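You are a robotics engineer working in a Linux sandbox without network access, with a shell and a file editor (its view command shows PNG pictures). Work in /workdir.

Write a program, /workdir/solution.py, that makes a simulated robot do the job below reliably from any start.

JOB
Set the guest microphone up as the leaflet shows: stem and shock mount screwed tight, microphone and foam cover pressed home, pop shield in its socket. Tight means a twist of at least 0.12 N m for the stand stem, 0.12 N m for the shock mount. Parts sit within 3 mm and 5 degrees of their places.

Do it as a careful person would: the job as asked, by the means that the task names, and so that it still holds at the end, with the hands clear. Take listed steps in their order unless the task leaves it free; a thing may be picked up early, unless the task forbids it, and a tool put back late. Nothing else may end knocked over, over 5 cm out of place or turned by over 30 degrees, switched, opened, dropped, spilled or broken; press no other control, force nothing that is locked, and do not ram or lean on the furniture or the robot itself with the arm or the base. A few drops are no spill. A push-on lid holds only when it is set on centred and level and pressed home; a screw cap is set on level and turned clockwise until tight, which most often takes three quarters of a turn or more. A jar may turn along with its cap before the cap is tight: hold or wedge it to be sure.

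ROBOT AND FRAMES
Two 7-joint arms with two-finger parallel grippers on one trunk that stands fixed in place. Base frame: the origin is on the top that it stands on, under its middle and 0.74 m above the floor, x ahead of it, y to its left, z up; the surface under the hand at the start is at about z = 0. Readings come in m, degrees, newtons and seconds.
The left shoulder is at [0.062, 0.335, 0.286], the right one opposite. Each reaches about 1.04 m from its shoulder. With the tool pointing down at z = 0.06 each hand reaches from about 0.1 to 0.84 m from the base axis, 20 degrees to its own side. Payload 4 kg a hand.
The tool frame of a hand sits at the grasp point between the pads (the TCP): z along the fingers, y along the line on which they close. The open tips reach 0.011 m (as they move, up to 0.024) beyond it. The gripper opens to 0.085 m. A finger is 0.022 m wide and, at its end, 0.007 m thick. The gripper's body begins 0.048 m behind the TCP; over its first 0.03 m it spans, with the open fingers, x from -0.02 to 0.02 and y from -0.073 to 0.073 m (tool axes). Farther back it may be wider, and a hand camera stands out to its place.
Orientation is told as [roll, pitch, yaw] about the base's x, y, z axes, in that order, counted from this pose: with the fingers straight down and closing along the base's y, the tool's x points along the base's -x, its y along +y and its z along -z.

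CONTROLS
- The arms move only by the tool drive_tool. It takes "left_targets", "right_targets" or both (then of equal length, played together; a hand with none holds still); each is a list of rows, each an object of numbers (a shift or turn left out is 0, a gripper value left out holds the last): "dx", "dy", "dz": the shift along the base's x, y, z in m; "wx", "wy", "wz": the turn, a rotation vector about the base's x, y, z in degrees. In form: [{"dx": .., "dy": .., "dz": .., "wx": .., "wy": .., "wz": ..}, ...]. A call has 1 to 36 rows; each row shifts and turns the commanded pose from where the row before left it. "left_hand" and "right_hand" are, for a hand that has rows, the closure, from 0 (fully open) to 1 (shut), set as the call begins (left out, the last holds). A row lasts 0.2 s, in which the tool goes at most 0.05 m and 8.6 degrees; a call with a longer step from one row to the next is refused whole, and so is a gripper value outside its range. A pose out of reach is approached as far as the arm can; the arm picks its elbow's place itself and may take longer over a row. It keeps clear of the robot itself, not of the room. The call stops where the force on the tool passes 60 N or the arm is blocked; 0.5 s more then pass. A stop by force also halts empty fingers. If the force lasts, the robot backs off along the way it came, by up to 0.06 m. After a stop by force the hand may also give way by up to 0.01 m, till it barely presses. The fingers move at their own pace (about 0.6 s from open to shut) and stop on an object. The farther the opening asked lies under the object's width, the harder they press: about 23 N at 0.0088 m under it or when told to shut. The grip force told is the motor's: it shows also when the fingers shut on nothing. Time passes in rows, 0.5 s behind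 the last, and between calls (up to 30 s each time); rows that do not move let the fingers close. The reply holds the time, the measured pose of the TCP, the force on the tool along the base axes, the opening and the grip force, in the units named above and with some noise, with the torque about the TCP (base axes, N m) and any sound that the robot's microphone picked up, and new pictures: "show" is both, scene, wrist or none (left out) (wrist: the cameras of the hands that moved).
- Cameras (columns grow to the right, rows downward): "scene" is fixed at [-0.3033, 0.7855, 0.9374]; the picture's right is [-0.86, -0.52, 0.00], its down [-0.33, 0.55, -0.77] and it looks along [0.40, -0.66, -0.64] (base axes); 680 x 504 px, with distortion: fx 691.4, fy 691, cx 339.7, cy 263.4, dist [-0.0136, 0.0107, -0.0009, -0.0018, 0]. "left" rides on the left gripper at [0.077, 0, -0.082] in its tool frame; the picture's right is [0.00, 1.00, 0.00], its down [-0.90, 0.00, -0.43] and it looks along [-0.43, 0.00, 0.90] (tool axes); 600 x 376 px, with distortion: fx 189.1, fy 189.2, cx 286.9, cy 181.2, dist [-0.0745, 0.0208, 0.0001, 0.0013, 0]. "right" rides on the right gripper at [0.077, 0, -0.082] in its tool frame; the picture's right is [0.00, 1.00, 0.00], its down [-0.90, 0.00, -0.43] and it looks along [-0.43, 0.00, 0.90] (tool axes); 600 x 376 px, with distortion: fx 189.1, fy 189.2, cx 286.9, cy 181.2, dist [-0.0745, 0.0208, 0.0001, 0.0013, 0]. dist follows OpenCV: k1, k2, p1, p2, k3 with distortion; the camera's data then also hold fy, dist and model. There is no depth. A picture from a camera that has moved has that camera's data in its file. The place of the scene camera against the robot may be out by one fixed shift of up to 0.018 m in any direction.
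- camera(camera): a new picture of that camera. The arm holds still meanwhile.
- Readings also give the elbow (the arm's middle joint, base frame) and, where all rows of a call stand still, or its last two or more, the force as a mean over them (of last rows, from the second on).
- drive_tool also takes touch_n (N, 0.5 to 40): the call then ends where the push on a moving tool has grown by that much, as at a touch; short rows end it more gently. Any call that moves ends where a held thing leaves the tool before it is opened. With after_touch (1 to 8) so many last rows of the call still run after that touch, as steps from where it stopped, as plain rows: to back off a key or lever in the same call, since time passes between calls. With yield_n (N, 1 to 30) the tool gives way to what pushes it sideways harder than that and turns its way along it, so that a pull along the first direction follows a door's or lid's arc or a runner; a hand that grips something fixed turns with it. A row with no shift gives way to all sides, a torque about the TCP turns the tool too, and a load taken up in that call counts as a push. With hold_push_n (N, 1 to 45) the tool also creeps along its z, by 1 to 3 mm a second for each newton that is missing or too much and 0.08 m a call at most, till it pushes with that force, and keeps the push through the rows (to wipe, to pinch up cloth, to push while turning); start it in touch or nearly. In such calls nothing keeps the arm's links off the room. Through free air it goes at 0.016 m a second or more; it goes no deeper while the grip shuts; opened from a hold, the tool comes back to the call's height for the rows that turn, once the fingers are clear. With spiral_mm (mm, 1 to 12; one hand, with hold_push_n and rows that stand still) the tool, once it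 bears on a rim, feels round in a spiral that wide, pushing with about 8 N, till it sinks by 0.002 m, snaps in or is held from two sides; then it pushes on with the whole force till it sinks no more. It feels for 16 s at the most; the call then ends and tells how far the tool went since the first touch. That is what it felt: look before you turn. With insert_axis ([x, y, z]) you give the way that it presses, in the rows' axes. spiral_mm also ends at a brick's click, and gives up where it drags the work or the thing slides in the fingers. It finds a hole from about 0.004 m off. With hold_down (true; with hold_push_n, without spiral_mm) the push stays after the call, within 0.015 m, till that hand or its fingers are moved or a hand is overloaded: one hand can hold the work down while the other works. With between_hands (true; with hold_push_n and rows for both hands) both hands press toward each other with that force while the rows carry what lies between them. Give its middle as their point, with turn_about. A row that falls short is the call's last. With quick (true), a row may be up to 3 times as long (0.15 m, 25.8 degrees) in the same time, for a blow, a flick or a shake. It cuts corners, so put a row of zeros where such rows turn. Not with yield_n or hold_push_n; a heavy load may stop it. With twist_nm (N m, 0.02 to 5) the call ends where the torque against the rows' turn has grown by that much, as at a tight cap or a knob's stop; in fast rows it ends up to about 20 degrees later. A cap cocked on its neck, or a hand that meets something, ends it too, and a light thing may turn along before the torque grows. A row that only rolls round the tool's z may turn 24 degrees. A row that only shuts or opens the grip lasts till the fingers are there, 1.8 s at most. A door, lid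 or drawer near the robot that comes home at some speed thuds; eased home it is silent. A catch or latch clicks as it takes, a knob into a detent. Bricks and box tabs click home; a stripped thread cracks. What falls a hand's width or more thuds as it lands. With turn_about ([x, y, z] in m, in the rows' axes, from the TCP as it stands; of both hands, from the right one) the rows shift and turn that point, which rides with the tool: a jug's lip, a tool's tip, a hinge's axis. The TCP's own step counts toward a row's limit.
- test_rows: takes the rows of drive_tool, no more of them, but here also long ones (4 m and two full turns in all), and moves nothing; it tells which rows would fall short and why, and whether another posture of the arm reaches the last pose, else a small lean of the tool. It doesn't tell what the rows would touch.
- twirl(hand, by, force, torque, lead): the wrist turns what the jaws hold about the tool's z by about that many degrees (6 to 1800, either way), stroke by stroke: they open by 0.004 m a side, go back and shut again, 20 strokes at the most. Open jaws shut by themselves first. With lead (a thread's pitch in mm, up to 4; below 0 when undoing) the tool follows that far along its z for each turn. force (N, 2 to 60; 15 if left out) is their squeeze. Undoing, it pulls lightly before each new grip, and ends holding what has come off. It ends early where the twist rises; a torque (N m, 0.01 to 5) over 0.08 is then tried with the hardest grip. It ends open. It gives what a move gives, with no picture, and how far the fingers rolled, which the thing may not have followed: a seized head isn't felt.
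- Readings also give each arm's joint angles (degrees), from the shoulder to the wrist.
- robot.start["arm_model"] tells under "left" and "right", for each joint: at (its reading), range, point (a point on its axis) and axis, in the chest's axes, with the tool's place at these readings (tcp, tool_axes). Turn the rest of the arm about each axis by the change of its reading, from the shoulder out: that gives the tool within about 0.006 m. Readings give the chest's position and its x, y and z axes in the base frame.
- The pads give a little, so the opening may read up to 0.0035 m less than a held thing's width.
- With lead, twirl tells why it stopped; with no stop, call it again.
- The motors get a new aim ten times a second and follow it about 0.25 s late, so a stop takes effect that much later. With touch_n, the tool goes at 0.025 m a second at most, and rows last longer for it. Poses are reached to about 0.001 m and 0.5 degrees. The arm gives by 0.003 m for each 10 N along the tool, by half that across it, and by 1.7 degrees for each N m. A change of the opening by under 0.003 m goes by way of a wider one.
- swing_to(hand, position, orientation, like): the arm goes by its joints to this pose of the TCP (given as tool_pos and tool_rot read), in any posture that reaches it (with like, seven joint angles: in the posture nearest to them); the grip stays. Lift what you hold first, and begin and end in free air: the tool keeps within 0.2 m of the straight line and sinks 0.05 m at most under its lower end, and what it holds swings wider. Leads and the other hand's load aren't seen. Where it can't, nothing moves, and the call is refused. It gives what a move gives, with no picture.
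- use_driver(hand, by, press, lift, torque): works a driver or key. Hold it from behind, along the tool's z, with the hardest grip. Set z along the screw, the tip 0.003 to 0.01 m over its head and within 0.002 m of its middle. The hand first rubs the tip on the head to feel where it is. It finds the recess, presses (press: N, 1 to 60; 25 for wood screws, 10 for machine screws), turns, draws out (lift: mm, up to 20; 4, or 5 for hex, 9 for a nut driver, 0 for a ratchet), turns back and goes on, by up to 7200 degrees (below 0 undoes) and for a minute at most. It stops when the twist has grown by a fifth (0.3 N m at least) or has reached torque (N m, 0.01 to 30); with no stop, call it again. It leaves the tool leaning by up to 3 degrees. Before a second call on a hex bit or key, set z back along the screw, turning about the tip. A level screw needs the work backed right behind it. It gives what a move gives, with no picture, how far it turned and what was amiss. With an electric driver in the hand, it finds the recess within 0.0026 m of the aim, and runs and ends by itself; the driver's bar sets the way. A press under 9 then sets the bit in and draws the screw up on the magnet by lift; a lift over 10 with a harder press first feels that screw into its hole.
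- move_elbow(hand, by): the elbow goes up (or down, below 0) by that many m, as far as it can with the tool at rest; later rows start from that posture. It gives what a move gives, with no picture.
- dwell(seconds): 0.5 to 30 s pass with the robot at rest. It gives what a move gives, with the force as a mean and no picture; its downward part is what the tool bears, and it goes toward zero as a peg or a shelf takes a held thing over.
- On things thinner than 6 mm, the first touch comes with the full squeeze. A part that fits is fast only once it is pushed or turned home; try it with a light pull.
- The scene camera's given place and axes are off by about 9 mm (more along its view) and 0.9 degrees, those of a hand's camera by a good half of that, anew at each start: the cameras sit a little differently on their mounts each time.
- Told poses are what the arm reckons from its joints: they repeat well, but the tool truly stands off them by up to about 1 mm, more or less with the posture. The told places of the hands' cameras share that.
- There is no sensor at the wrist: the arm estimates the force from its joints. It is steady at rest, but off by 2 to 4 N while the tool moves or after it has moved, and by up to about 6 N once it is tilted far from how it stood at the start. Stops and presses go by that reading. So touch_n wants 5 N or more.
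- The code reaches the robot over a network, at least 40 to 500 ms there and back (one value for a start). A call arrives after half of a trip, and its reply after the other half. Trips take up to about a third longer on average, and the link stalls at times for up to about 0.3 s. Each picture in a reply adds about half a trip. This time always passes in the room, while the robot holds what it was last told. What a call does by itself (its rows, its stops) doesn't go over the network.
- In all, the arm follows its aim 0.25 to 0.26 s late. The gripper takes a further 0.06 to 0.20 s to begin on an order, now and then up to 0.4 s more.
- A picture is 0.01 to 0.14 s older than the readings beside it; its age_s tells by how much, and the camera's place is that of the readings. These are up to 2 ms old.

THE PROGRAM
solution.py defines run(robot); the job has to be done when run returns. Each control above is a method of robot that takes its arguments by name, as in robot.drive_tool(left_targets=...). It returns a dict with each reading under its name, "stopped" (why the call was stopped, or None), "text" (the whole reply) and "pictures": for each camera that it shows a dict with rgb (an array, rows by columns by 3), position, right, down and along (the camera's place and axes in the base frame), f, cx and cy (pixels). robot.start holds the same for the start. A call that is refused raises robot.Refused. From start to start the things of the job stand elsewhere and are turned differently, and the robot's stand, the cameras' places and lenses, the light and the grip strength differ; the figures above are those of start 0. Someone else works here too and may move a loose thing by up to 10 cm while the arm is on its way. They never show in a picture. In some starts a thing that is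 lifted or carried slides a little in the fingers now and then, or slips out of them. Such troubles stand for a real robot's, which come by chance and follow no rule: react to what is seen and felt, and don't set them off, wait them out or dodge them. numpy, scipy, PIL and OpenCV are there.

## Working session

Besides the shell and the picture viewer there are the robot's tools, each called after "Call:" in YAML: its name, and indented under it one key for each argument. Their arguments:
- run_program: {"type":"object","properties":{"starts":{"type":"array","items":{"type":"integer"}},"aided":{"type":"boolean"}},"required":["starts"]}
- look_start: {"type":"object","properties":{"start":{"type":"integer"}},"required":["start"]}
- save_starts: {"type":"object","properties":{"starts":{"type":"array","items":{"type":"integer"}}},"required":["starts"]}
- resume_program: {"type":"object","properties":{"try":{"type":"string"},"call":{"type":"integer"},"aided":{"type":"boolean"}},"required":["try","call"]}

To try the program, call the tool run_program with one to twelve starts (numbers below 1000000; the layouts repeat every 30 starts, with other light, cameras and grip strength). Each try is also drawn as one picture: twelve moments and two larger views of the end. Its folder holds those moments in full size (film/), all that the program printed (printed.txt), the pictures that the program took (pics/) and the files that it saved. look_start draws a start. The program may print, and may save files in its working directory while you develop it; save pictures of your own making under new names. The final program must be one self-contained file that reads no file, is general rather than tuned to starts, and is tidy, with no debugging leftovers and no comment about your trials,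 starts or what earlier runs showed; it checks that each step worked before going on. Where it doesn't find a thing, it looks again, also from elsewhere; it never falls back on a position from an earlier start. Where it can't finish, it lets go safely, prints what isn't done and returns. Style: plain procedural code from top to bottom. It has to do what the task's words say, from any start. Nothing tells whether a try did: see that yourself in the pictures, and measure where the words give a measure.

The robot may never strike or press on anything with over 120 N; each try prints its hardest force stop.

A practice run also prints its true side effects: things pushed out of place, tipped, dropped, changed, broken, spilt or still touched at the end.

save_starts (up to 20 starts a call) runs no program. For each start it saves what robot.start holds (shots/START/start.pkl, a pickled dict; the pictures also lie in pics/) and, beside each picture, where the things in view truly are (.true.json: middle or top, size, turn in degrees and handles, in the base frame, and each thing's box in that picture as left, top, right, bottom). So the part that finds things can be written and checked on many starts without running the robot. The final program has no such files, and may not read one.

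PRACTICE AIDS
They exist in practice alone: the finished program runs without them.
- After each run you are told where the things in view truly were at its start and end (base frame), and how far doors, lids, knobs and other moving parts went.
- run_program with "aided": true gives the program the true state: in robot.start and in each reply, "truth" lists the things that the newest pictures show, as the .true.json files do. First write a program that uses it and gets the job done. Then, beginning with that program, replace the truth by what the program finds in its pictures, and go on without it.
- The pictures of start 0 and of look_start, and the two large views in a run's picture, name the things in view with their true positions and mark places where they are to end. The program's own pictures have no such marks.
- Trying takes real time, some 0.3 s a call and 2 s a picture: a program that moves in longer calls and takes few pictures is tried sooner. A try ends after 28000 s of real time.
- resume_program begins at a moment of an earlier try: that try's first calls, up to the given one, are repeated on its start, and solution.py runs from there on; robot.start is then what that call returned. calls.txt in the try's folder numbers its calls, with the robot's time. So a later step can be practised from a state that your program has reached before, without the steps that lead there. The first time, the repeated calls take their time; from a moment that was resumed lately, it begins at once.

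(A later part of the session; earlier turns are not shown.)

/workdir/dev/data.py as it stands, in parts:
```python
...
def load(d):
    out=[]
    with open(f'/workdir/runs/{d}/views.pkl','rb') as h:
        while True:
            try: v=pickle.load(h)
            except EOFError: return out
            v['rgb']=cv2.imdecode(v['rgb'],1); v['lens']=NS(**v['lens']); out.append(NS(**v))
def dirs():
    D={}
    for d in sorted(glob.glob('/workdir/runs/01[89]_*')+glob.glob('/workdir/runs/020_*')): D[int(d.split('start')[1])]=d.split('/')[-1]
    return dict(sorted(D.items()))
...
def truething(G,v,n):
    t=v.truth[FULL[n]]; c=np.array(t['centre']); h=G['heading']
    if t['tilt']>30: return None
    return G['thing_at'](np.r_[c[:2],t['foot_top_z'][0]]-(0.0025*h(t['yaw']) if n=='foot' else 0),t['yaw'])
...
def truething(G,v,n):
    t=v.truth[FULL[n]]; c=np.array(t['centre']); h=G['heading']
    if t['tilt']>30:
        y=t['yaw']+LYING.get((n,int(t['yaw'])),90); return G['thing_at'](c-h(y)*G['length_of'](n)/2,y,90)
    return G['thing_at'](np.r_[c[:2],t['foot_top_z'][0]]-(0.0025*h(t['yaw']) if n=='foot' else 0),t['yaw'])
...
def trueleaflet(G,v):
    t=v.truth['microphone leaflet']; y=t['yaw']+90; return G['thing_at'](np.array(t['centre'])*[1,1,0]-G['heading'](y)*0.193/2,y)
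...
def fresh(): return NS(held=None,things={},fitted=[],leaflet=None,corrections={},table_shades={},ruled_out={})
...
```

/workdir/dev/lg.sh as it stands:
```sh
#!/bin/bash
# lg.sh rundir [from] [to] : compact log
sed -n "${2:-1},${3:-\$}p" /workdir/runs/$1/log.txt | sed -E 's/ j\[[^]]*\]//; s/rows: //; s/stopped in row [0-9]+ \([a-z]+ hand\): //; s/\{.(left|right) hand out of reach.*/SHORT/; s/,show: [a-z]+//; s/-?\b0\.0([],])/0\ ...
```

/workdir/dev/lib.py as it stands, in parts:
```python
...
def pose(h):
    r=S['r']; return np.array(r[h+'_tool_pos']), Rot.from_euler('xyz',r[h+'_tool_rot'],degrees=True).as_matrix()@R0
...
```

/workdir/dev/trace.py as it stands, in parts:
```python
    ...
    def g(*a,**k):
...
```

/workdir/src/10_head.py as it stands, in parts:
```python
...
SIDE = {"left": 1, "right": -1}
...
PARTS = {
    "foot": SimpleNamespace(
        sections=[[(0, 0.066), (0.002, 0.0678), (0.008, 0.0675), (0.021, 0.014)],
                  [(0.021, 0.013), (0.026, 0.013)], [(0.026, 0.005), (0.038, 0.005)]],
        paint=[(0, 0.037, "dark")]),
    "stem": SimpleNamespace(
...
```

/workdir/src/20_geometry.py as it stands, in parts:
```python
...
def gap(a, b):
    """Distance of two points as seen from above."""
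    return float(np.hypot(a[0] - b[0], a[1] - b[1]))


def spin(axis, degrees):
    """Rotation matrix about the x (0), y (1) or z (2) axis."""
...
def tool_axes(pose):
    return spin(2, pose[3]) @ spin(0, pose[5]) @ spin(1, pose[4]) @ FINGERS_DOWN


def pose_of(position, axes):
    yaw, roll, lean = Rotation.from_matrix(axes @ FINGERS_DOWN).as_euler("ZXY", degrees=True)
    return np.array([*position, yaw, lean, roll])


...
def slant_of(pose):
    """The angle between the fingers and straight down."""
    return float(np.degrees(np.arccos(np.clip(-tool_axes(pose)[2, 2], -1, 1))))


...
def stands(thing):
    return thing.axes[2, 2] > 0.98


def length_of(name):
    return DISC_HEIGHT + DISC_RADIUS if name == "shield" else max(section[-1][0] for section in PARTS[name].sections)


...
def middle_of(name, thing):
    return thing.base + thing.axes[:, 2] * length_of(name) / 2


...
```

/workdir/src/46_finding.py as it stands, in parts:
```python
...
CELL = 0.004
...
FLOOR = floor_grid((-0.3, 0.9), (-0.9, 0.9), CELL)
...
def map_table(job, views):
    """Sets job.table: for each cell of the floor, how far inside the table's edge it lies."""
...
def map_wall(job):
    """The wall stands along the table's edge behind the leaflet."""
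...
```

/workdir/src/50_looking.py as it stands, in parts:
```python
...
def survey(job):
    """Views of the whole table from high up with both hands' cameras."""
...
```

View /workdir/runs/021_start0/film.png

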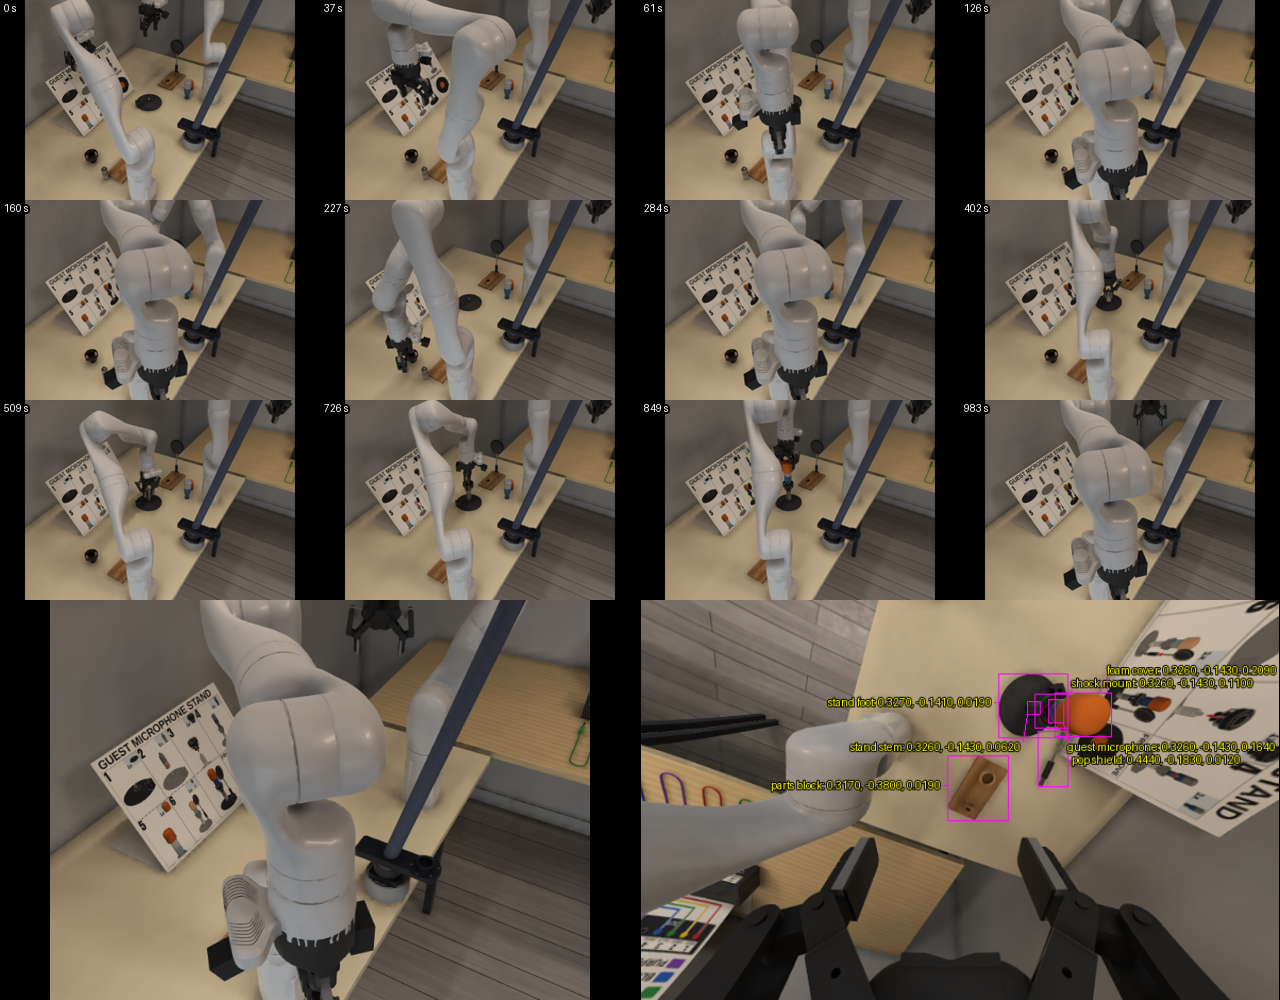

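```bash
cd /workdir; grep -n -E '^>|^!!' runs/021_start0/log.txt | head -80 | tr '\n' ';'; echo; awk '/^> install stem/{c++} c==2' runs/021_start0/log.txt | awk '/>> feel_in/{f=1} f' | head -30 | sed -E 's/ j\[[^]]*\]//' | cut -c1-330
```

```text
7:> take_stock;8:>> survey;46:>> calibrate right;70:>> calibrate left;102:> install stem;103:>> fetch stem;104:>>> locate stem;108:>>> take stem;126:>> line_up;128:!! SETBACK in travel right : the right arm did not get through: stopped in row 21 (right hand): the held thing left the tool; the commanded pose is now the measured one;132:!! SETBACK in line_up : the stem slipped out of the fingers;133:> regain_footing;136:> install stem;137:>> fetch stem;138:>>> locate stem;151:>>>> survey;177:>>> take stem;186:>> line_up;197:>> feel_in;200:>> screw_tight;225:> install mount;226:>> fetch mount;227:>>> locate mount;232:>>> take mount;241:>> line_up;251:>> feel_in;255:>> screw_tight;280:> install mic;281:>> fetch mic;282:>>> locate mic;287:>>> take mic;296:>>> set_down;306:>>> locate mic;310:>>> take mic;319:>> line_up;329:>> feel_in;333:>> press_home;340:> install foam;341:>> fetch foam;342:>>> locate foam;346:>>> take foam;355:>> line_up;356:!! SETBACK in travel left : no free way for the left hand;357:!! SETBACK in travel left : no free way for the left hand;358:!! SETBACK in travel left : no free way for the left hand;359:!! SETBACK in travel left : no free way for the left hand;360:> regain_footing;362:> install foam;363:>> fetch foam;364:>> line_up;365:!! SETBACK in travel left : no free way for the left hand;366:!! SETBACK in travel left : no free way for the left hand;367:!! SETBACK in travel left : no free way for the left hand;368:!! SETBACK in travel left : no free way for the left hand;369:> regain_footing;371:> install foam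;372:>> fetch foam;373:>> line_up;374:!! SETBACK in travel left : no free way for the left hand;375:!! SETBACK in travel left : no free way for the left hand;385:>> feel_in;389:>> press_home;396:> install shield;397:>> fetch shield;398:>>> locate shield;410:>>> take shield;419:>>> set_down;422:!! SETBACK in set_down : no way to do it within reach;423:> regain_footing;425:> install shield;426:>> fetch shield;427:>> line_up;429:!! SETBACK in travel right : the right arm did not get through: stopped in row 16 (right hand): the held thing left the tool; the commanded pose is now the measured one;430:> regain_footing;433:> install shield;434:>> fetch shield;435:>>> locate shield;442:>>> take shield;443:!! SETBACK in take shield : no way to do it within reach;444:> regain_footing;
>> feel_in
169 [405.7] cpu0.5 drive l {rows: (1,[-0.0002,-0.0001,-0.0131,-0.1,-0.0,-0.0])} -> p[0.3263,-0.1433,0.0871] r[-0.1,-0.2,122.5] F[0.2,0.4,-0.1] M[0.03,0.14,-0.06] o0.0228  
170 [407.9] drive l {rows: (8,[0.0,0.0,-0.0095,0.0,0.0,0.0]),touch_n: 6} -> p[0.3261,-0.1429,0.0779] r[0.0,-0.3,122.5] F[-1.5,1.2,-0.7] M[0.1,-0.11,-0.02] o0.0228  
>> screw_tight
171 [409.2] drive l {rows: (2,[0.0,0.0,0.0,0.0,0.0,0.0]),left_hand: 0.616} -> p[0.3262,-0.1432,0.078] r[0.0,-0.2,122.5] F[0.0,0.1,-0.5] M[0.02,0.04,0.02] o0.0328  
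172 [410.1] drive l {rows: (1,[-0.0003,-0.0002,-0.0012,-0.2,-0.2,4.8])} -> p[0.3252,-0.1431,0.0764] r[0.0,0.2,127.2] F[-0.2,1.2,0.8] M[-0.03,0.08,-0.03] o0.0328  
173 [419.1] twirl l {by: 160,force: 20,torque: 0.2,lead: 1.5} -> p[0.3253,-0.1425,0.0765] r[-0.2,-0.1,-32.9] F[-1.0,0.5,0.3] M[-0.05,-0.27,0.0] o0.0348  {'fingers rolled': 160.0, 'strokes': 2}
174 [425.1] drive l {rows: (27,[0.0008,-0.0012,-0.0002,0.0,0.2,160.0])} -> p[0.3249,-0.1425,0.0761] r[0.3,0.0,126.9] F[-0.5,1.4,0.7] M[-0.16,-0.03,-0.09] o0.0348  
175 [434.4] twirl l {by: 160,force: 20,torque: 0.2,lead: 1.5} -> p[0.3274,-0.1436,0.0759] r[-0.1,0.1,-32.9] F[0.7,-0.3,0.1] M[0.02,0.07,-0.04] o0.0348  {'fingers rolled': 160.0, 'strokes': 2}
176 [440.5] drive l {rows: (27,[-0.0013,-0.0001,-0.0002,0.1,0.0,160.0])} -> p[0.3278,-0.1438,0.0766] r[-0.2,0.0,126.7] F[-0.7,0.0,0.2] M[-0.1,0.01,-0.12] o0.0348  
177 [449.5] twirl l {by: 160,force: 20,torque: 0.2,lead: 1.5} -> p[0.3249,-0.1422,0.075] r[0.1,0.0,-33.2] F[-0.1,0.2,-0.9] M[-0.12,0.09,0.01] o0.0348  {'fingers rolled': 160.0, 'strokes': 2}
178 [455.5] drive l {rows: (27,[0.0012,-0.0015,-0.0,-0.0,-0.1,160.3])} -> p[0.3249,-0.1445,0.0753] r[0.2,0.1,127.2] F[-0.2,1.0,0.2] M[-0.22,-0.11,0.03] o0.0348  
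179 [464.5] twirl l {by: 160,force: 20,torque: 0.2,lead: 1.5} -> p[0.3257,-0.1424,0.075] r[-0.3,-0.1,-32.7] F[-0.1,-0.1,0.8] M[-0.05,0.04,-0.05] o0.0348  {'fingers rolled': 160.0, 'strokes': 2}
180 [470.5] drive l {rows: (27,[0.0004,-0.0013,-0.0007,0.1,0.2,159.8])} -> p[0.3256,-0.1423,0.0752] r[-0.1,-0.1,126.9] F[0.6,1.0,-0.3] M[-0.19,0.24,-0.02] o0.0348  
181 [479.5] twirl l {by: 160,force: 20,torque: 0.2,lead: 1.5} -> p[0.3268,-0.1437,0.0747] r[0.0,-0.1,-32.7] F[-0.1,0.6,-0.1] M[-0.03,0.19,-0.03] o0.0348  {'fingers rolled': 160.0, 'strokes': 2}
182 [485.6] drive l {rows: (27,[-0.0007,-0.0,-0.001,-0.1,0.0,159.8])} -> p[0.3266,-0.1441,0.0747] r[0.2,-0.3,126.9] F[0.2,0.6,1.5] M[0.07,0.14,-0.07] o0.0348  
183 [494.6] twirl l {by: 160,force: 20,torque: 0.2,lead: 1.5} -> p[0.3253,-0.1425,0.074] r[0.1,0.1,-33.1] F[-0.1,0.4,-0.4] M[-0.07,-0.01,0.09] o0.0348  {'fingers rolled': 160.0, 'strokes': 2}
184 [500.6] drive l {rows: (27,[0.0008,-0.0012,-0.001,0.0,-0.1,160.2])} -> p[0.3251,-0.1424,0.0735] r[-0.2,0.0,127.1] F[-0.5,1.0,-0.8] M[-0.21,-0.09,-0.15] o0.0348  
185 [509.3] twirl l {by: 160,force: 20,torque: 0.2,lead: 1.5} -> p[0.3271,-0.1433,0.0729] r[0.1,-0.2,-33.0] F[-0.2,0.7,-0.6] M[0.02,-0.05,0.07] o0.0348  {'fingers rolled': 160.0, 'strokes': 2}
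186 [515.4] drive l {rows: (27,[-0.001,-0.0004,-0.0006,-0.2,0.0,160.1])} -> p[0.3272,-0.1434,0.0732] r[0.1,0.0,127.2] F[-0.8,-1.1,-0.5] M[0.25,-0.06,0.05] o0.0348  
187 [524.3] twirl l {by: 160,force: 20,torque: 0.2,lead: 1.5} -> p[0.3254,-0.1424,0.0726] r[0.0,0.0,-33.1] F[-0.7,0.8,-0.2] M[-0.2,0.04,0.08] o0.0348  {'fingers rolled': 160.0, 'strokes': 2}
188 [530.4] drive l {rows: (27,[0.0007,-0.0013,-0.0009,0.0,0.0,160.2])} -> p[0.3258,-0.1422,0.0729] r[-0.1,-0.1,127.4] F[-0.6,0.8,0.1] M[-0.27,-0.09,-0.12] o0.0348  
189 [546.8] twirl l {by: 160,force: 20,torque: 0.2,lead: 1.5} -> p[0.3255,-0.1433,0.0728] r[0.2,0.0,28.4] F[-0.6,0.7,-0.5] M[-0.13,-0.08,0.01] o0.0348 the twist at the wrist rose to the torque asked for {'fingers rolled': 122.0, 'strokes': 3}
190 [548.1] drive l {rows: (2,[0.0,0.0,0.0,0.0,0.0,0.0]),left_hand: 0.522} -> p[0.3255,-0.1433,0.0728] r[0.2,0.0,28.4] F[-0.1,0.5,-0.5] M[-0.13,-0.04,0.01] o0.0408  
191 [550.1] drive l {rows: (7,[0.0001,-0.0002,0.0648,0.0,0.0,0.0])} -> p[0.3252,-0.1438,0.1384] r[0.1,0.0,28.4] F[-1.7,0.3,-1.5] M[0.08,-0.04,0.01] o0.0408  
192 [551.0] drive l {rows: (1,[0.0,0.0,0.0,0.0,0.0,0.0]),show: wrist} -> p[0.3252,-0.1439,0.1379] r[0.2,0.0,28.4] F[-2.2,0.7,-1.6] M[0.04,-0.04,0.07] o0.0408  
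  = stand_in True mid[0.327,-0.142,0.019] z0.0000 y57.2 t0.0 q0.96 TRUE [0.327,-0.141,0.019] y57.0 t0 z0.0 cpu0.1
  = seen_height left stem 0.0285 seat 0.026 TRUE [0.326,-0.143,0.062] y65.0 t0 z0.026 cpu0.3
> install mount
>> fetch mount
```

```bash
cd /workdir && ls -l --time-style=full-iso runs/021_start0 | head -20; ls -l --time-style=full-iso solution.py; ls -l --time-style=full-iso runs/021_start0/pics | sed -n '2,3p;$p'; dev/lg.sh 021_start0 346 432
```

```text
total 19748
-rw-r--r-- 1 agent agent     7773 1970-01-01 00:00:00.000000000 +0000 calls.txt
drwxr-xr-x 2 agent agent     4096 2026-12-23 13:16:53.536814790 +0000 film
-rw-r--r-- 1 agent agent  1294819 1970-01-01 00:00:00.000000000 +0000 film.png
-rw-r--r-- 1 agent agent    70832 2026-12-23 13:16:29.865189195 +0000 log.txt
drwxr-xr-x 2 agent agent     4096 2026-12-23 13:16:16.597248780 +0000 pics
-rw-r--r-- 1 agent agent       49 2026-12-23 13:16:21.760816217 +0000 printed.txt
-rw-r--r-- 1 agent agent    86211 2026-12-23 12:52:10.288288449 +0000 solution.py
-rw-r--r-- 1 agent agent  1109350 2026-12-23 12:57:37.920866687 +0000 stock.pkl
-rw-r--r-- 1 agent agent 17625331 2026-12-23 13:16:16.796816440 +0000 views.pkl
-rw-r--r-- 1 agent agent 86211 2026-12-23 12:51:36.438720351 +0000 solution.py
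-rw-r--r-- 1 agent agent    271 1970-01-01 00:00:00.000000000 +0000 000_left.json
-rw-r--r-- 1 agent agent 300829 1970-01-01 00:00:00.000000000 +0000 000_left.png
-rw-r--r-- 1 agent agent 245318 1970-01-01 00:00:00.000000000 +0000 403_right.png
>>> take foam
283 [815.4] cpu1.1 drive l {(2,[0,0,0,0,0,0]),left_hand: .153} -> p[.2263,-.3181,.0993] r[.1,-.1,60.2] F[.1,.9,.4] M[-.14,.1,-.03] o0.0724  
285 [816.6] drive l {(2,[-.0263,-.0448,-.0126,0,0,0])} -> p[.1999,-.363,.0865] r[.1,-.2,60.2] F[-.8,.5,-.4] M[.07,-.03,.04] o0.0724  
286 [817.5] drive l {(1,[0,0,0,0,0,0])} -> p[.2,-.3629,.0864] r[.1,-.1,60.2] F[-.6,.9,-1.1] M[-.1,-.01,.09] o0.0724  
287 [818.5] drive l {(1,[0,0,0,0,0,0])} -> p[.2001,-.3629,.0865] r[.1,-.1,60.2] F[-1.0,.9,-1.2] M[-.15,-.11,.1] o0.0724  
288 [821.5] drive l {(11,[0,0,-.0524,0,0,0]),touch_n: 9} -> p[.2001,-.3632,.0332] r[.1,-.1,60.2] F[.3,.4,-.4] M[-.08,.09,.01] o0.0724  
289 [823.0] drive l {(2,[0,0,0,0,0,0]),left_hand: 1.0} -> p[.2001,-.3634,.0342] r[.1,-.1,60.2] F[.6,.3,-.4] M[-.06,.19,-.06] o0.0544  
290 [824.8] drive l {(6,[0,0,.045,0,0,0])} -> p[.2005,-.3636,.0789] r[.1,-.1,60.2] F[-.5,-.1,-.5] M[.09,-.02,-.01] o0.0544  
  = take foam held foam base[.0008,0,.0332] axis[-.002,0,-1.0] mid[.2001,-.3642,.0727] z0.0457 y0.0 t0.1 q-1.00 TRUE [.2,-.364,.072] y-90.0 t1 z0.045 cpu0.7
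>> line_up
!! SETBACK in travel left : no free way for the left hand
!! SETBACK in travel left : no free way for the left hand
!! SETBACK in travel left : no free way for the left hand
!! SETBACK in travel left : no free way for the left hand
> regain_footing
291 [829.3] cpu3.1 drive l {(4,[0,0,.03,0,0,0])} -> p[.2006,-.3637,.109] r[.1,-.1,60.2] F[.1,.4,-2.3] M[-.07,.21,-.23] o0.0544  
> install foam
>> fetch foam
>> line_up
!! SETBACK in travel left : no free way for the left hand
!! SETBACK in travel left : no free way for the left hand
!! SETBACK in travel left : no free way for the left hand
!! SETBACK in travel left : no free way for the left hand
> regain_footing
292 [833.1] cpu2.3 drive l {(4,[0,0,.03,0,0,0])} -> p[.2004,-.3637,.1385] r[.1,-.1,60.2] F[-.8,1.4,-1.2] M[-.26,-.19,-.02] o0.0544  
> install foam
>> fetch foam
>> line_up
!! SETBACK in travel left : no free way for the left hand
!! SETBACK in travel left : no free way for the left hand
294 [839.5] drive l {(20,[.1299,.2806,.1457,.1,0,27.1])} -> p[.3302,-.0829,.2854] r[.4,-.1,87.2] F[-.7,.4,-.3] M[-.21,-.1,.01] o0.0544  
295 [840.4] drive l {(1,[0,0,0,0,0,0])} -> p[.3302,-.0824,.2853] r[.3,-.1,87.2] F[-.8,0,-.2] M[-.13,-.05,.01] o0.0544  
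  = stand_in True mid[.328,-.142,.019] z0.0000 y56.6 t0.0 q0.91 TRUE [.327,-.141,.019] y57.0 t0 z0.0 cpu0.0
  = fit_held True held foam base[.0007,.0005,.0343] axis[.01,-.012,-1.0] mid[.3299,-.0833,.278] z0.2510 y27.0 t1.2 q-1.00 TRUE [.33,-.083,.278] y-63.0 t1 z0.25 cpu0.1
297 [842.3] drive l {(3,[-.0029,-.0599,-.0129,-.7,-.7,-.3])} -> p[.3268,-.144,.2718] r[-.7,.6,86.7] F[-.7,1.1,-.1] M[-.38,.01,-.27] o0.0544  
298 [843.2] drive l {(1,[0,0,0,0,0,0])} -> p[.327,-.1426,.2717] r[-.7,.6,86.8] F[.5,.8,-.3] M[-.28,.16,-.29] o0.0544  
  = stand_in True mid[.328,-.1423,.019] z0.0000 y56.8 t0.0 q0.95 TRUE [.327,-.141,.019] y57.0 t0 z0.0 cpu0.0
  = fit_held True held foam base[.0005,.0003,.0339] axis[.009,-.012,-1.0] mid[.3271,-.1434,.2648] z0.2378 y26.6 t0.1 q-1.00 TRUE [.327,-.143,.265] y-63.0 t1 z0.238 cpu0.1
  = line_up mid[.3267,-.1443,.209] z0.1820 y56.8 t0.0 q-1.00 TRUE [.327,-.143,.265] y-63.0 t1 z0.238 turn 330 cpu2.3
>> feel_in
299 [844.5] drive l {(1,[-.0002,-.0004,-.0134,0,0,.2])} -> p[.3271,-.1428,.259] r[-.7,.6,87.2] F[.1,-.2,-.3] M[-.01,.23,.1] o0.0544  
300 [845.4] drive l {(1,[-.0005,-.0007,-.0006,.1,0,-.2])} -> p[.3261,-.1431,.2583] r[-.7,.6,87.2] F[-.9,.4,-.7] M[-.13,0,.09] o0.0544  
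301 [849.2] drive l {(16,[0,0,-.019,0,0,0]),touch_n: 6} -> p[.3262,-.1434,.2385] r[-.7,.6,87.3] F[-.9,.1,-.2] M[-.19,-.16,.02] o0.0544  
>> press_home
302 [855.1] drive l {(25,[0,0,-.0292,0,0,0]),touch_n: 12} -> p[.3264,-.1432,.2158] r[-.8,.5,86.7] F[-1.5,.6,-.7] M[.03,-.27,-.13] o0.0544 the force on the tool changed by as much as was asked; the commanded pose now lies on the ro
303 [856.4] drive l {(2,[0,0,0,0,0,0]),left_hand: .153} -> p[.3268,-.1439,.2153] r[-.8,.5,86.7] F[-1.7,.9,.1] M[-.09,-.32,-.11] o0.0724  
304 [858.2] drive l {(6,[-.0007,.0005,.0527,0,0,0])} -> p[.326,-.1432,.2682] r[-.8,.5,86.7] F[-.6,.9,.2] M[-.13,-.07,-.02] o0.0724  
305 [859.1] drive l {(1,[0,0,0,0,0,0])} -> p[.3258,-.143,.2686] r[-.8,.5,86.7] F[-.7,1.7,.2] M[-.19,.05,-.01] o0.0724  
  = stand_in True mid[.328,-.1424,.019] z0.0000 y56.6 t0.0 q0.96 TRUE [.327,-.141,.019] y57.0 t0 z0.0 cpu0.1
  = seen_height left foam .1821 seat .182 TRUE [.326,-.143,.209] y-63.0 t0 z0.182 cpu0.5
> install shield
>> fetch shield
>>> locate shield
307 [864.2] drive l {(19,[-.1479,.4178,.1515,.7,.6,-21.7])} -> p[.1774,.2749,.4203] r[-.3,0,65.3] F[.2,0,.4] M[-.02,.13,-.02] o0.0724  
308 [865.9] drive l {(2,[0,0,0,0,0,0]),left_hand: 1.0} -> p[.1777,.2748,.4205] r[.1,.1,65.2] F[1.0,.1,-.3] M[-.1,.13,-.01] o0.0  
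309 [866.8] swing l {position: [.178,.275,.42],orientation: [0,0,65.0],like: [25.0,-25.034,0,103.56,0,101.474,90.0]} -> p[.1776,.2748,.4205] r[.1,.2,65.2] F[.1,-.4,0] M[-.02,-.02,.05] o0.0  
310 [874.2] swing l {position: [-.024,.43,.42],orientation: [0,0,-140.0],like: [-130.0,-25.034,0,103.56,0,101.474,90.0]} -> p[-.0237,.4299,.4198] r[0,.1,-140.3] F[-1.1,1.2,-.3] M[-.14,.01,-.09] o0.0  
311 [875.9] swing l {position: [-.138,.528,.42],orientation: [0,0,-135.0],like: [-135.0,-4.548,0,90.109,0,94.439,90.0]} -> p[-.1386,.5283,.4201] r[.3,-.2,-135.0] F[-.3,.3,-.3] M[.08,-.07,.05] o0.0  
312 [877.8] swing r {position: [-.024,-.43,.42],orientation: [0,0,140.0],like: [-130.0,-25.034,0,103.56,0,101.474,90.0]} -> p[-.0234,-.4291,.4203] r[.1,.1,140.0] F[-.8,-.8,-.7] M[.28,-.15,-.05] o0.0  
313 [885.2] swing r {position: [.178,-.275,.42],orientation: [0,0,-65.0],like: [25.0,-25.034,0,103.56,0,101.474,90.0]} -> p[.1776,-.2747,.4196] r[0,0,-65.2] F[-.3,-.4,.5] M[.13,-.07,.04] o0.0  
314 [886.9] drive r {(2,[0,0,0,0,0,0]),right_hand: .0} -> p[.1776,-.2747,.4196] r[0,0,-65.2] F[-.4,-.9,.6] M[.22,-.08,.03] o0.0852  
316 [892.7] drive r {(25,[.0934,-.1313,-.1316,0,0,-144.8])} -> p[.2713,-.4067,.2877] r[.1,0,150.1] F[.8,-1.8,.5] M[.39,.1,.07] o0.0852  
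317 [893.6] drive r {(1,[0,0,0,0,0,0])} -> p[.2714,-.4064,.2879] r[.2,.1,150.2] F[-.2,-2.1,0] M[.44,-.06,.08] o0.0852  
  = recognise shield mid[.3139,-.4317,.128] z0.0130 y87.3 t0.0 q0.92 TRUE [.314,-.43,.128] y-93.0 t0 z0.013 cpu7.2
>>> take shield
318 [902.7] cpu7.4 drive r {(2,[0,0,0,0,0,0]),right_hand: .671} -> p[.2714,-.4064,.2878] r[.2,.1,150.2] F[.2,-2.0,.5] M[.44,-.01,.12] o0.0287  
320 [905.5] drive r {(10,[.0636,-.0267,-.0079,4.2,14.3,27.3])} -> p[.335,-.4324,.2796] r[-.1,-15.0,177.7] F[-.6,-2.0,2.2] M[.35,-.16,-.12] o0.0287  
321 [906.4] drive r {(1,[0,0,0,0,0,0])} -> p[.335,-.4327,.2796] r[-.1,-14.8,177.6] F[-1.3,-2.2,2.3] M[.39,-.27,-.12] o0.0287  
322 [907.5] drive r {(1,[-.0001,.0001,0,0,0,.1])} -> p[.3351,-.4327,.2796] r[-.1,-14.8,177.6] F[-.9,-2.5,1.8] M[.41,-.19,-.12] o0.0287  
323 [911.0] drive r {(14,[-.0175,.0008,-.0655,0,0,0]),touch_n: 9} -> p[.3163,-.4317,.2141] r[-.1,-14.9,177.6] F[-.5,-1.4,1.2] M[.2,-.19,.02] o0.0287  
324 [912.4] drive r {(2,[0,0,0,0,0,0]),right_hand: 1.0} -> p[.316,-.4315,.2138] r[-.1,-14.9,177.6] F[.1,-.9,1.4] M[.15,-.05,.04] o0.01  
325 [914.3] drive r {(6,[0,0,.045,0,0,0])} -> p[.3165,-.4312,.2588] r[-.1,-14.8,177.6] F[-.4,-2.3,.7] M[.46,-.2,-.18] o0.01  
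  = take shield held shield base[.0493,0,.195] axis[-.257,0,-.966] mid[.3142,-.431,.1727] z0.0577 y-92.4 t0.1 q-1.00 TRUE [.315,-.431,.173] y-92.0 t0 z0.058 cpu0.4
>>> set_down
326 [915.1] drive r {(1,[0,0,0,0,0,0])} -> p[.3165,-.4314,.2586] r[-.1,-14.9,177.6] F[-.9,-2.0,.5] M[.41,-.22,-.14] o0.01  
  = fit_held True held shield base[.0465,.0015,.1955] axis[-.246,.003,-.969] mid[.3125,-.4329,.1727] z0.0577 y-92.5 t0.7 q-1.00 TRUE [.315,-.431,.173] y-92.0 t0 z0.058 cpu0.3
!! SETBACK in set_down : no way to do it within reach
> regain_footing
327 [917.1] drive r {(4,[0,0,.03,0,0,0])} -> p[.316,-.4313,.2892] r[-.1,-14.8,177.6] F[-1.8,-1.6,.1] M[.43,-.21,-.11] o0.01  
> install shield
>> fetch shield
>> line_up
329 [921.1] drive r {(27,[-.0012,.3712,-.0227,-.4,-.7,-30.8])} -> p[.4706,-.2115,.3347] r[-.1,-14.6,161.3] F[-1.2,.9,0] M[.07,-.17,.06] o0.0 the held thing left the tool; the commanded pose is now the measured one {'heard': 'thud'
!! SETBACK in travel right : the right arm did not get through: the held thing left the tool; the commanded pose is now the measured one
> regain_footing
330 [922.8] drive r {(2,[0,0,0,0,0,0]),right_hand: .0} -> p[.4715,-.2138,.3345] r[0,-14.5,161.1] F[-1.2,-.8,1.4] M[.25,-.19,-.04] o0.0852  
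331 [924.3] drive r {(4,[0,0,.03,0,0,0])} -> p[.4711,-.214,.3644] r[0,-14.5,161.1] F[-.4,0,-.7] M[.17,-.02,-.07] o0.0852  
```

```bash
cd /workdir && cat > dev/fake.py <<'E'
# kinematic stand-in for planning tests: perception is replaced by the true state
import pickle,sys,glob,json,time,copy,numpy as np
sys.path.insert(0,'/workdir/dev'); import data
from types import SimpleNamespace as NS
from scipy.spatial.transform import Rotation
G={}; data.src(G); g=NS(**G)
def stock(s):
    return pickle.load(open('/workdir/dev/stocks.pkl','rb'))[s]
class Fake:
    class Refused(Exception): pass
    def __init__(s,world):
        s.world=world; s.pose={h:np.array([0.28,0.17*k,0.4,0,0,0.]) for h,k in g.SIDE.items()}; s.open={h:0.0852 for h in g.SIDE}; s.held=None; s.t=0; s.drop=None; s.turned={}; s.events=[]; s.minroom=(1,None)
        s.start=s.reply()
    def reply(s,**k):
        r=dict(stopped=None,text='',time=s.t)
        for h,p in s.pose.items():
            a=G['posture'](h,p); s.last=getattr(s,'last',{}); a=a or s.last.get(h); s.last[h]=a
            r[h+'_tool_pos']=p[:3].tolist(); r[h+'_tool_rot']=Rotation.from_matrix(g.tool_axes(p)@g.FINGERS_DOWN).as_euler('xyz',degrees=True).tolist()
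            r[h+'_opening']=s.open[h]; r[h+'_elbow']=a.elbow.tolist(); r[h+'_joint angles']=a.joints; r[h+'_contact_force']=[0,0,0]
        r.update(k); return r
    def test_rows(s,**k): return dict(text='')
    def move_elbow(s,**k): return s.reply()
    def swing_to(s,hand,position,orientation,like):
        s.pose[hand]=g.pose_of(position,Rotation.from_euler('xyz',orientation,degrees=True).as_matrix()@g.FINGERS_DOWN); s.t+=3; return s.reply()
    def twirl(s,hand,by,**k):
        n=s.near(hand); s.t+=9; done=min(by,1440-s.turned.get(n,0)); s.turned[n]=s.turned.get(n,0)+done; s.pose[hand][3]=g.wrap(s.pose[hand][3]-done)
        s.world[n].base[2]=g.PARTS[n].seat+0.006*(1-s.turned[n]/1440)
        return s.reply(stopped='torque asked for' if done<by else None,**{'fingers rolled':done})
    def near(s,h):
        best=None
        for n,t in s.world.items():
            if n=='foot': continue
            loc=(s.pose[h][:3]-t.base)@t.axes
            if np.hypot(*loc[:2])<0.02 and 0.02<loc[2]<g.length_of(n): best=n
        return best
    def drive_tool(s,touch_n=None,show=None,**k):
        heard=''
        for h in g.SIDE:
            if h+'_hand' in k:
                o=0.0852*(1-k[h+'_hand']); n=s.near(h) if not s.held or s.held.hand!=h else s.held.name
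                if n:
                    w=g.PARTS[n].width if n!='shield' or ((s.pose[h][:3]-s.world[n].base)@s.world[n].axes)[2]>0.12 else g.HANDLE_WIDTH
                    if o<w: o=w; s.held=G['grasp_of'](h,n,s.world[n],s.pose[h],w); s.travelled=0
                    elif s.held and s.held.hand==h: s.held=None
                s.open[h]=o; s.t+=0.6
            for r in k.get(h+'_targets',[]):
                v=[r.get(x,0) for x in('dx','dy','dz','wx','wy','wz')]; p=s.pose[h]; s.t+=0.2
                assert np.linalg.norm(v[:3])<=0.05 and (np.linalg.norm(v[3:])<=8.6 or (np.linalg.norm(v[3:])<=24 and np.linalg.norm(v[:3])<1e-9)),v
                p=s.pose[h]=g.pose_of(p[:3]+v[:3],Rotation.from_rotvec(v[3:],degrees=True).as_matrix()@g.tool_axes(p))
                if s.held and s.held.hand==h:
                    n=s.held.name; t=s.world[n]=NS(base=p[:3]+g.tool_axes(p)@s.held.base,axes=g.tool_axes(p)@s.held.axes); s.travelled+=np.hypot(*v[:2])
                    if s.drop and s.drop(s,n): s.held=None; s.open[h]=0; return s.reply(stopped='the held thing left the tool')
                    if touch_n and g.stands(t) and g.gap(t.base,s.world['foot'].base)<0.07 and t.base[2]<g.PARTS[n].seat:
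                        s.pose[h][2]+=g.PARTS[n].seat-t.base[2]; t.base[2]=g.PARTS[n].seat; return s.reply(stopped='force changed',heard='snap')
        s.t+=0.7; return s.reply()
def simulate(layout,drop=None,verbose=False,done=(),edit=None):
    S=copy.deepcopy(stock(layout)); world=S['world']
    if edit: edit(world,S)
    R=Fake(world); R.drop=drop; R.S=S; J=[]
    def cp(t,q=1.0): return NS(base=t.base.copy(),axes=t.axes.copy(),quality=q,match=[1.0])
    def take_stock(job):
        J.append(job); job.table=S['table']; job.wood=S['wood']; job.leaflet=S['leaflet']; job.wall=S['wall']; job.things={n:cp(t) for n,t in world.items()}; G['map_boards'](job)
        for n in done: job.on_stand.append(n); job.things[n]=G['seat_of'](job,n); world[n]=cp(job.things[n])
        if 'after' in S: S['after'](job,world)
        R.job=job
    def take_view(job,hand): R.t+=1; return NS(hand=hand,tool=G['where'](job,hand))
    def recognise(job,view,name,near): return cp(world[name]) if g.gap(g.middle_of(name,world[name]),near)<0.16 else None
    def guess_place(job,views,name): job.things[name]=cp(world[name]); return True
    def stand_in(job,view): G['set_stand'](job,cp(world['foot'])); return True
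    G.update(take_stock=take_stock,take_view=take_view,recognise=recognise,guess_place=guess_place,stand_in=stand_in,fit_held=lambda job,v:True,
             refine=lambda job,v,name,thing,**k:cp(world[name]),seen_height=lambda job,h,n:world[n].base[2],unfold=lambda job:None)
    if 'orig' not in G:
        G['orig']={n:G[n] for n in 'install take set_down travel line_up look_at fetch'.split()}
    def wrap(n):
        def f(job,*a,**k):
            if n=='install' and a[0] in done: return
            if n in('take','set_down'): R.events.append(n[0]+(':'+a[0] if n=='take' else ''))
            try:
                r=G['orig'][n](job,*a,**k)
                if n=='take': R.events[-1]+=f"{job.held.hand[0].upper()}{g.slant_of(R.pose[job.held.hand]):.0f}"
                return r
            except G['Setback'] as e:
                if not getattr(e,'told',0):
                    R.events.append(f'!{n}:{str(e)[:22]}'); e.told=1
                    if verbose: verbose(n,job,a,e)
                raise
        return f
    for n in G['orig']: G[n]=wrap(n)
    out=[]; G['print']=lambda *a:out.append(a[0]); t0=time.process_time()
    G['run'](R); R.out=out; R.cpu=time.process_time()-t0; return R
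def squeeze(ev):
    o=[]
    for e in ev:
        if o and o[-1][0]==e: o[-1][1]+=1
        else: o.append([e,1])
    return ' '.join(e+(f'x{k}' if k>1 else '') for e,k in o)
if __name__=='__main__':
    for s in (map(int,sys.argv[1:]) if sys.argv[1:] else range(30)):
        R=simulate(s); print(s,f't{R.t:.0f} cpu{R.cpu:.0f}',squeeze(R.events)[:330],*R.out,flush=True)
E
ls shots | head -3; ls shots/0 shots/0/pics; python - <<'E'
import json,glob
print(open(glob.glob('/workdir/shots/27/pics/*scene.true.json')[0]).read()[:1500])
E
cat dev/d1.py; grep -n -A12 -E '^--- (25|27|28|29) ' layouts.txt | cut -c1-130 | head -50
```

```text
0
1
10
shots/0:
pics
start.pkl

shots/0/pics:
000_left.json
000_left.png
000_left.true.json
000_right.json
000_right.png
000_right.true.json
000_scene.json
000_scene.png
000_scene.true.json
{"time_s": 0.0, "things": [{"name": "stand foot", "centre": [0.223, 0.037, 0.019], "size": [0.141, 0.136, 0.038], "yaw": -110.0, "tilt": 0, "foot_top_z": [0.0, 0.038], "box": [286, 247, 357, 311]}, {"name": "pop shield", "centre": [0.353, -0.231, 0.128], "size": [0.017, 0.08, 0.23], "yaw": -85.0, "tilt": 0, "foot_top_z": [0.013, 0.243], "box": [476, 250, 526, 326]}, {"name": "stand stem", "centre": [0.304, 0.199, 0.036], "size": [0.023, 0.023, 0.072], "yaw": -77.0, "tilt": 0, "foot_top_z": [0.0, 0.072], "box": [291, 184, 304, 212]}, {"name": "shock mount", "centre": [0.154, 0.39, 0.024], "size": [0.055, 0.055, 0.048], "yaw": -107.0, "tilt": 0, "foot_top_z": [0.0, 0.048], "box": [167, 171, 196, 200]}, {"name": "guest microphone", "centre": [0.163, -0.133, 0.058], "size": [0.038, 0.037, 0.115], "yaw": 134.0, "tilt": 0, "foot_top_z": [0.0, 0.115], "box": [352, 327, 377, 370]}, {"name": "foam cover", "centre": [0.086, -0.235, 0.027], "size": [0.054, 0.054, 0.054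], "yaw": -14.0, "tilt": 0, "foot_top_z": [0.0, 0.054], "box": [356, 414, 393, 455]}, {"name": "microphone leaflet", "centre": [0.542, 0.042, 0.133], "size": [0.42, 0.193, 0.265], "yaw": -90.0, "tilt": 0, "foot_top_z": [0.0, 0.265], "box": [331, 20, 578, 277]}, {"name": "parts block", "centre": [0.349, -0.182, 0.019], "size": [0.17, 0.09, 0.037], "yaw": -85.0, "tilt": 0, "foot_top_z": [0.0, 0.037], "box": [402, 269, 495, 357]}, {"name": "peg board", "centre": [0.247, 0.386, 0.011], "size": [0.17, 0.08, 0.022], "yaw": -52.0
import sys; sys.path.insert(0,'/workdir/dev'); from data import *; src(globals()); G=globals(); import time
ims=[]
for s in dirs():
    t=time.time(); job,S,V=survey(G,s); t1=time.time(); map_table(job,S); t2=time.time(); find_leaflet(job,S); t3=time.time(); map_wall(job); L=trueleaflet(G,S[0])
    print(s,((job.leaflet.base-L.base)@L.axes*1000).round()[:2],round(bearing(job.leaflet.axes[:,0])-bearing(L.axes[:,0])),'wall',round(np.linalg.norm(job.wall[:,:2].mean(0))-.1,3),round(bearing(job.wall.mean(0))),end=' | ')
    job.things={n:truething(G,S[0],n) for n in PARTS}; map_boards(job,S)
    im=np.zeros(FLOOR.shape,np.uint8); im[job.table>0]=90; im[share_in_colour(S,[v.clear for v in S],FLOOR,['table'])>.4]+=70
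    px=lambda p:tuple(int(x) for x in (p[:2]-FLOOR[0,0,:2])/CELL)
    for b in job.boards: cv2.circle(im,px(b),1,(120+int(b[2]*4000),60,0),-1)
    for b in job.wall: cv2.circle(im,px(b),25,(0,0,255),1)
    for b in('peg board','parts block'):
        t=S[0].truth[b]; cv2.polylines(im,[np.array([px(np.array(t['centre'])+spin(2,t['yaw'])@[x*t['size'][0]/2,y*t['size'][1]/2,0]) for x,y in((1,1),(1,-1),(-1,-1),(-1,1))])],True,(0,255,0),1)
    cv2.polylines(im,[np.array([px(p) for p in leaflet_points(job.leaflet,np.array([-1,1,1,-1]),np.array([0,0,1,1]))])],True,(255,255,255),1)
    ims.append(cv2.resize(im[::-1],None,fx=.65,fy=.65,interpolation=cv2.INTER_AREA))
mont(ims,9,'/workdir/pics/a.png',list(dirs()))
243:--- 25 [0.4254, 0.1743, 0.3032] [-0.1, 0.0, -0.1] [0.4945, -0.2253, 0.2967] [0.0, 0.0, -0.1] cam [-0.3663  0.9776  1.2476] 189
244-    foam cover           [0.257, -0.163, 0.027] [0.054, 0.054, 0.054] -106.0 0 [0.0, 0.054] 
245-    guest microphone     [0.371, -0.341, 0.058] [0.038, 0.037, 0.115] 0.0 0 [0.0, 0.115] 
246-    microphone leaflet   [0.57, -0.119, 0.133] [0.42, 0.193, 0.265] -90.0 0 [0.0, 0.265] 
247-    parts block          [0.306, -0.309, 0.019] [0.17, 0.09, 0.037] -124.0 0 [0.0, 0.037] 
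248-    peg board            [0.245, 0.229, 0.011] [0.17, 0.08, 0.022] -89.0 0 [0.0, 0.023] 
249-    pop shield           [0.279, -0.351, 0.128] [0.017, 0.08, 0.23] -124.0 0 [0.013, 0.243] 
250-    shock mount          [0.304, 0.166, 0.024] [0.055, 0.055, 0.048] 135.0 0 [0.0, 0.048] 
251-    stand foot           [0.224, -0.04, 0.019] [0.141, 0.136, 0.038] -6.0 0 [0.0, 0.038] 
252-    stand stem           [0.343, 0.333, 0.036] [0.023, 0.023, 0.072] 146.0 0 [0.0, 0.072] 
253---- 26 [0.4583, 0.038, 0.2671] [0.0, 0.0, -0.1] [0.4625, -0.3943, 0.2629] [0.0, 0.0, 0.0] cam [-0.0739 -0.7093  0.844 ] 189 (3
254-    foam cover           [0.181, -0.343, 0.027] [0.054, 0.054, 0.054] 95.0 0 [0.0, 0.054] 
255-    guest microphone     [0.365, -0.219, 0.058] [0.038, 0.037, 0.115] -95.0 0 [0.0, 0.115] 
--
263:--- 27 [0.4058, 0.2152, 0.3206] [-0.1, 0.0, -0.1] [0.4449, -0.1177, 0.3172] [0.0, 0.0, 0.0] cam [-0.072  -0.3215  0.8506] 189 
264-    foam cover           [0.086, -0.235, 0.027] [0.054, 0.054, 0.054] -14.0 0 [0.0, 0.054] 
265-    guest microphone     [0.163, -0.133, 0.058] [0.038, 0.037, 0.115] 134.0 0 [0.0, 0.115] 
266-    microphone leaflet   [0.542, 0.042, 0.133] [0.42, 0.193, 0.265] -90.0 0 [0.0, 0.265] 
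267-    parts block          [0.349, -0.182, 0.019] [0.17, 0.09, 0.037] -85.0 0 [0.0, 0.037] 
268-    peg board            [0.247, 0.386, 0.011] [0.17, 0.08, 0.022] -52.0 0 [0.0, 0.023] 
269-    pop shield           [0.353, -0.231, 0.128] [0.017, 0.08, 0.23] -85.0 0 [0.013, 0.243] 
270-    shock mount          [0.154, 0.39, 0.024] [0.055, 0.055, 0.048] -107.0 0 [0.0, 0.048] 
271-    stand foot           [0.223, 0.037, 0.019] [0.141, 0.136, 0.038] -110.0 0 [0.0, 0.038] 
272-    stand stem           [0.304, 0.199, 0.036] [0.023, 0.023, 0.072] -77.0 0 [0.0, 0.072] 
273:--- 28 [0.3927, 0.4887, 0.3306] [0.0, 0.0, 0.0] [0.3744, 0.0325, 0.342] [0.1, 0.0, 0.0] cam [-0.0642 -0.0241  0.9858] 189 (376
274-    foam cover           [0.22, -0.025, 0.027] [0.054, 0.054, 0.054] -97.0 0 [0.0, 0.054] 
275-    guest microphone     [0.268, -0.166, 0.07] [0.038, 0.037, 0.115] -116.0 0 [0.012, 0.127] 
276-    microphone leaflet   [0.566, 0.102, 0.133] [0.42, 0.193, 0.265] -92.0 0 [0.0, 0.265] 
277-    parts block          [0.254, -0.195, 0.019] [0.17, 0.09, 0.037] -63.0 0 [0.0, 0.037] 
278-    peg board            [0.334, 0.429, 0.011] [0.17, 0.08, 0.022] -69.0 0 [0.0, 0.023] 
279-    pop shield           [0.277, -0.24, 0.128] [0.017, 0.08, 0.23] -63.0 0 [0.013, 0.243] 
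280-    shock mount          [0.241, 0.477, 0.024] [0.055, 0.055, 0.048] 25.0 0 [0.0, 0.048] 
281-    stand foot           [0.337, 0.187, 0.019] [0.141, 0.136, 0.038] 90.0 0 [0.0, 0.038] 
282-    stand stem           [0.188, 0.256, 0.036] [0.023, 0.023, 0.072] 20.0 0 [0.0, 0.072] 
283:--- 29 [0.4357, 0.1473, 0.3038] [0.0, 0.0, 0.0] [0.4586, -0.2904, 0.2575] [0.0, -0.1, 0.1] cam [-0.1026  0.3103  0.8124] 189 (
284-    foam cover           [0.331, -0.141, 0.027] [0.054, 0.054, 0.054] -143.0 0 [0.0, 0.054] 
285-    guest microphone     [0.161, -0.253, 0.058] [0.038, 0.037, 0.115] 116.0 0 [0.0, 0.115] 
286-    microphone leaflet   [0.536, -0.049, 0.133] [0.42, 0.193, 0.265] -94.0 0 [0.0, 0.265] 
287-    parts block          [0.251, -0.419, 0.019] [0.17, 0.09, 0.037] -54.0 0 [0.0, 0.037] 
288-    peg board            [0.195, 0.24, 0.011] [0.17, 0.08, 0.022] -90.0 0 [0.0, 0.023] 
289-    pop shield           [0.281, -0.459, 0.128] [0.017, 0.08, 0.23] -54.0 0 [0.013, 0.243] 
290-    shock mount          [0.109, 0.079, 0.024] [0.055, 0.055, 0.048] 115.0 0 [0.0, 0.048] 
291-    stand foot           [0.268, -0.002, 0.019] [0.141, 0.136, 0.038] -79.0 0 [0.0, 0.038] 
292-    stand stem           [0.298, 0.151, 0.036] [0.023, 0.023, 0.072] -101.0 0 [0.0, 0.072] 
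```

```bash
cd /workdir && cat > dev/mkstocks.py <<'E'
import sys; sys.path.insert(0,'/workdir/dev'); from data import *; src(globals()); G=globals()
T={}
for l in open('/workdir/layouts.txt'):
    if l.startswith('---'): s=int(l.split()[1]); T[s]={}
    else:
        m=re.match(r'\s+(.+?)\s+(\[.*?\]) (\[.*?\]) (\S+) (\S+) (\[.*?\])',l); T[s][m[1]]=dict(centre=eval(m[2]),size=eval(m[3]),yaw=float(m[4]),tilt=float(m[5]),foot_top_z=eval(m[6]))
out={}
for s in range(30):
    tr=T[s]; job=fresh()
    if s in dirs():
        job,S,V=survey(G,s); tr={**S[0].truth,**tr}; map_table(job,S)
    else: job.table=out[4]['table']
    v=NS(truth=tr); job.leaflet=trueleaflet(G,v); map_wall(job)
    wood=np.zeros(FLOOR.shape[:2],np.uint8); px=lambda p:tuple(int(x) for x in (p[:2]-FLOOR[0,0,:2])/CELL)
    for b in('peg board','parts block'):
        if b in tr: t=tr[b]; cv2.fillConvexPoly(wood,np.array([px(np.array(t['centre'])+spin(2,t['yaw'])@[x*(t['size'][0]/2+.002),y*(t['size'][1]/2+.002),0]) for x,y in((1,1),(1,-1),(-1,-1),(-1,1))]),1)
    out[s]=dict(table=job.table,wall=job.wall,leaflet=job.leaflet,wood=cv2.distanceTransform(wood,cv2.DIST_L2,5)*CELL,world={n:truething(G,v,n) for n in PARTS})
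pickle.dump(out,open('/workdir/dev/stocks.pkl','wb'))
E
python dev/mkstocks.py && export OMP_NUM_THREADS=1 OPENBLAS_NUM_THREADS=1 && (timeout 550 python dev/fake.py $(seq 0 14) > /tmp/a.txt 2>&1 & timeout 550 python dev/fake.py $(seq 15 29) > /tmp/b.txt 2>&1; wait; cat /tmp/a.txt /tmp/b.txt)
```

```text
Traceback (most recent call last):
  File "/workdir/dev/mkstocks.py", line 11, in <module>
    job,S,V=survey(G,s); tr={**S[0].truth,**tr}; map_table(job,S)
            ~~~~~~^^^^^
TypeError: survey() takes 1 positional argument but 2 were given
```

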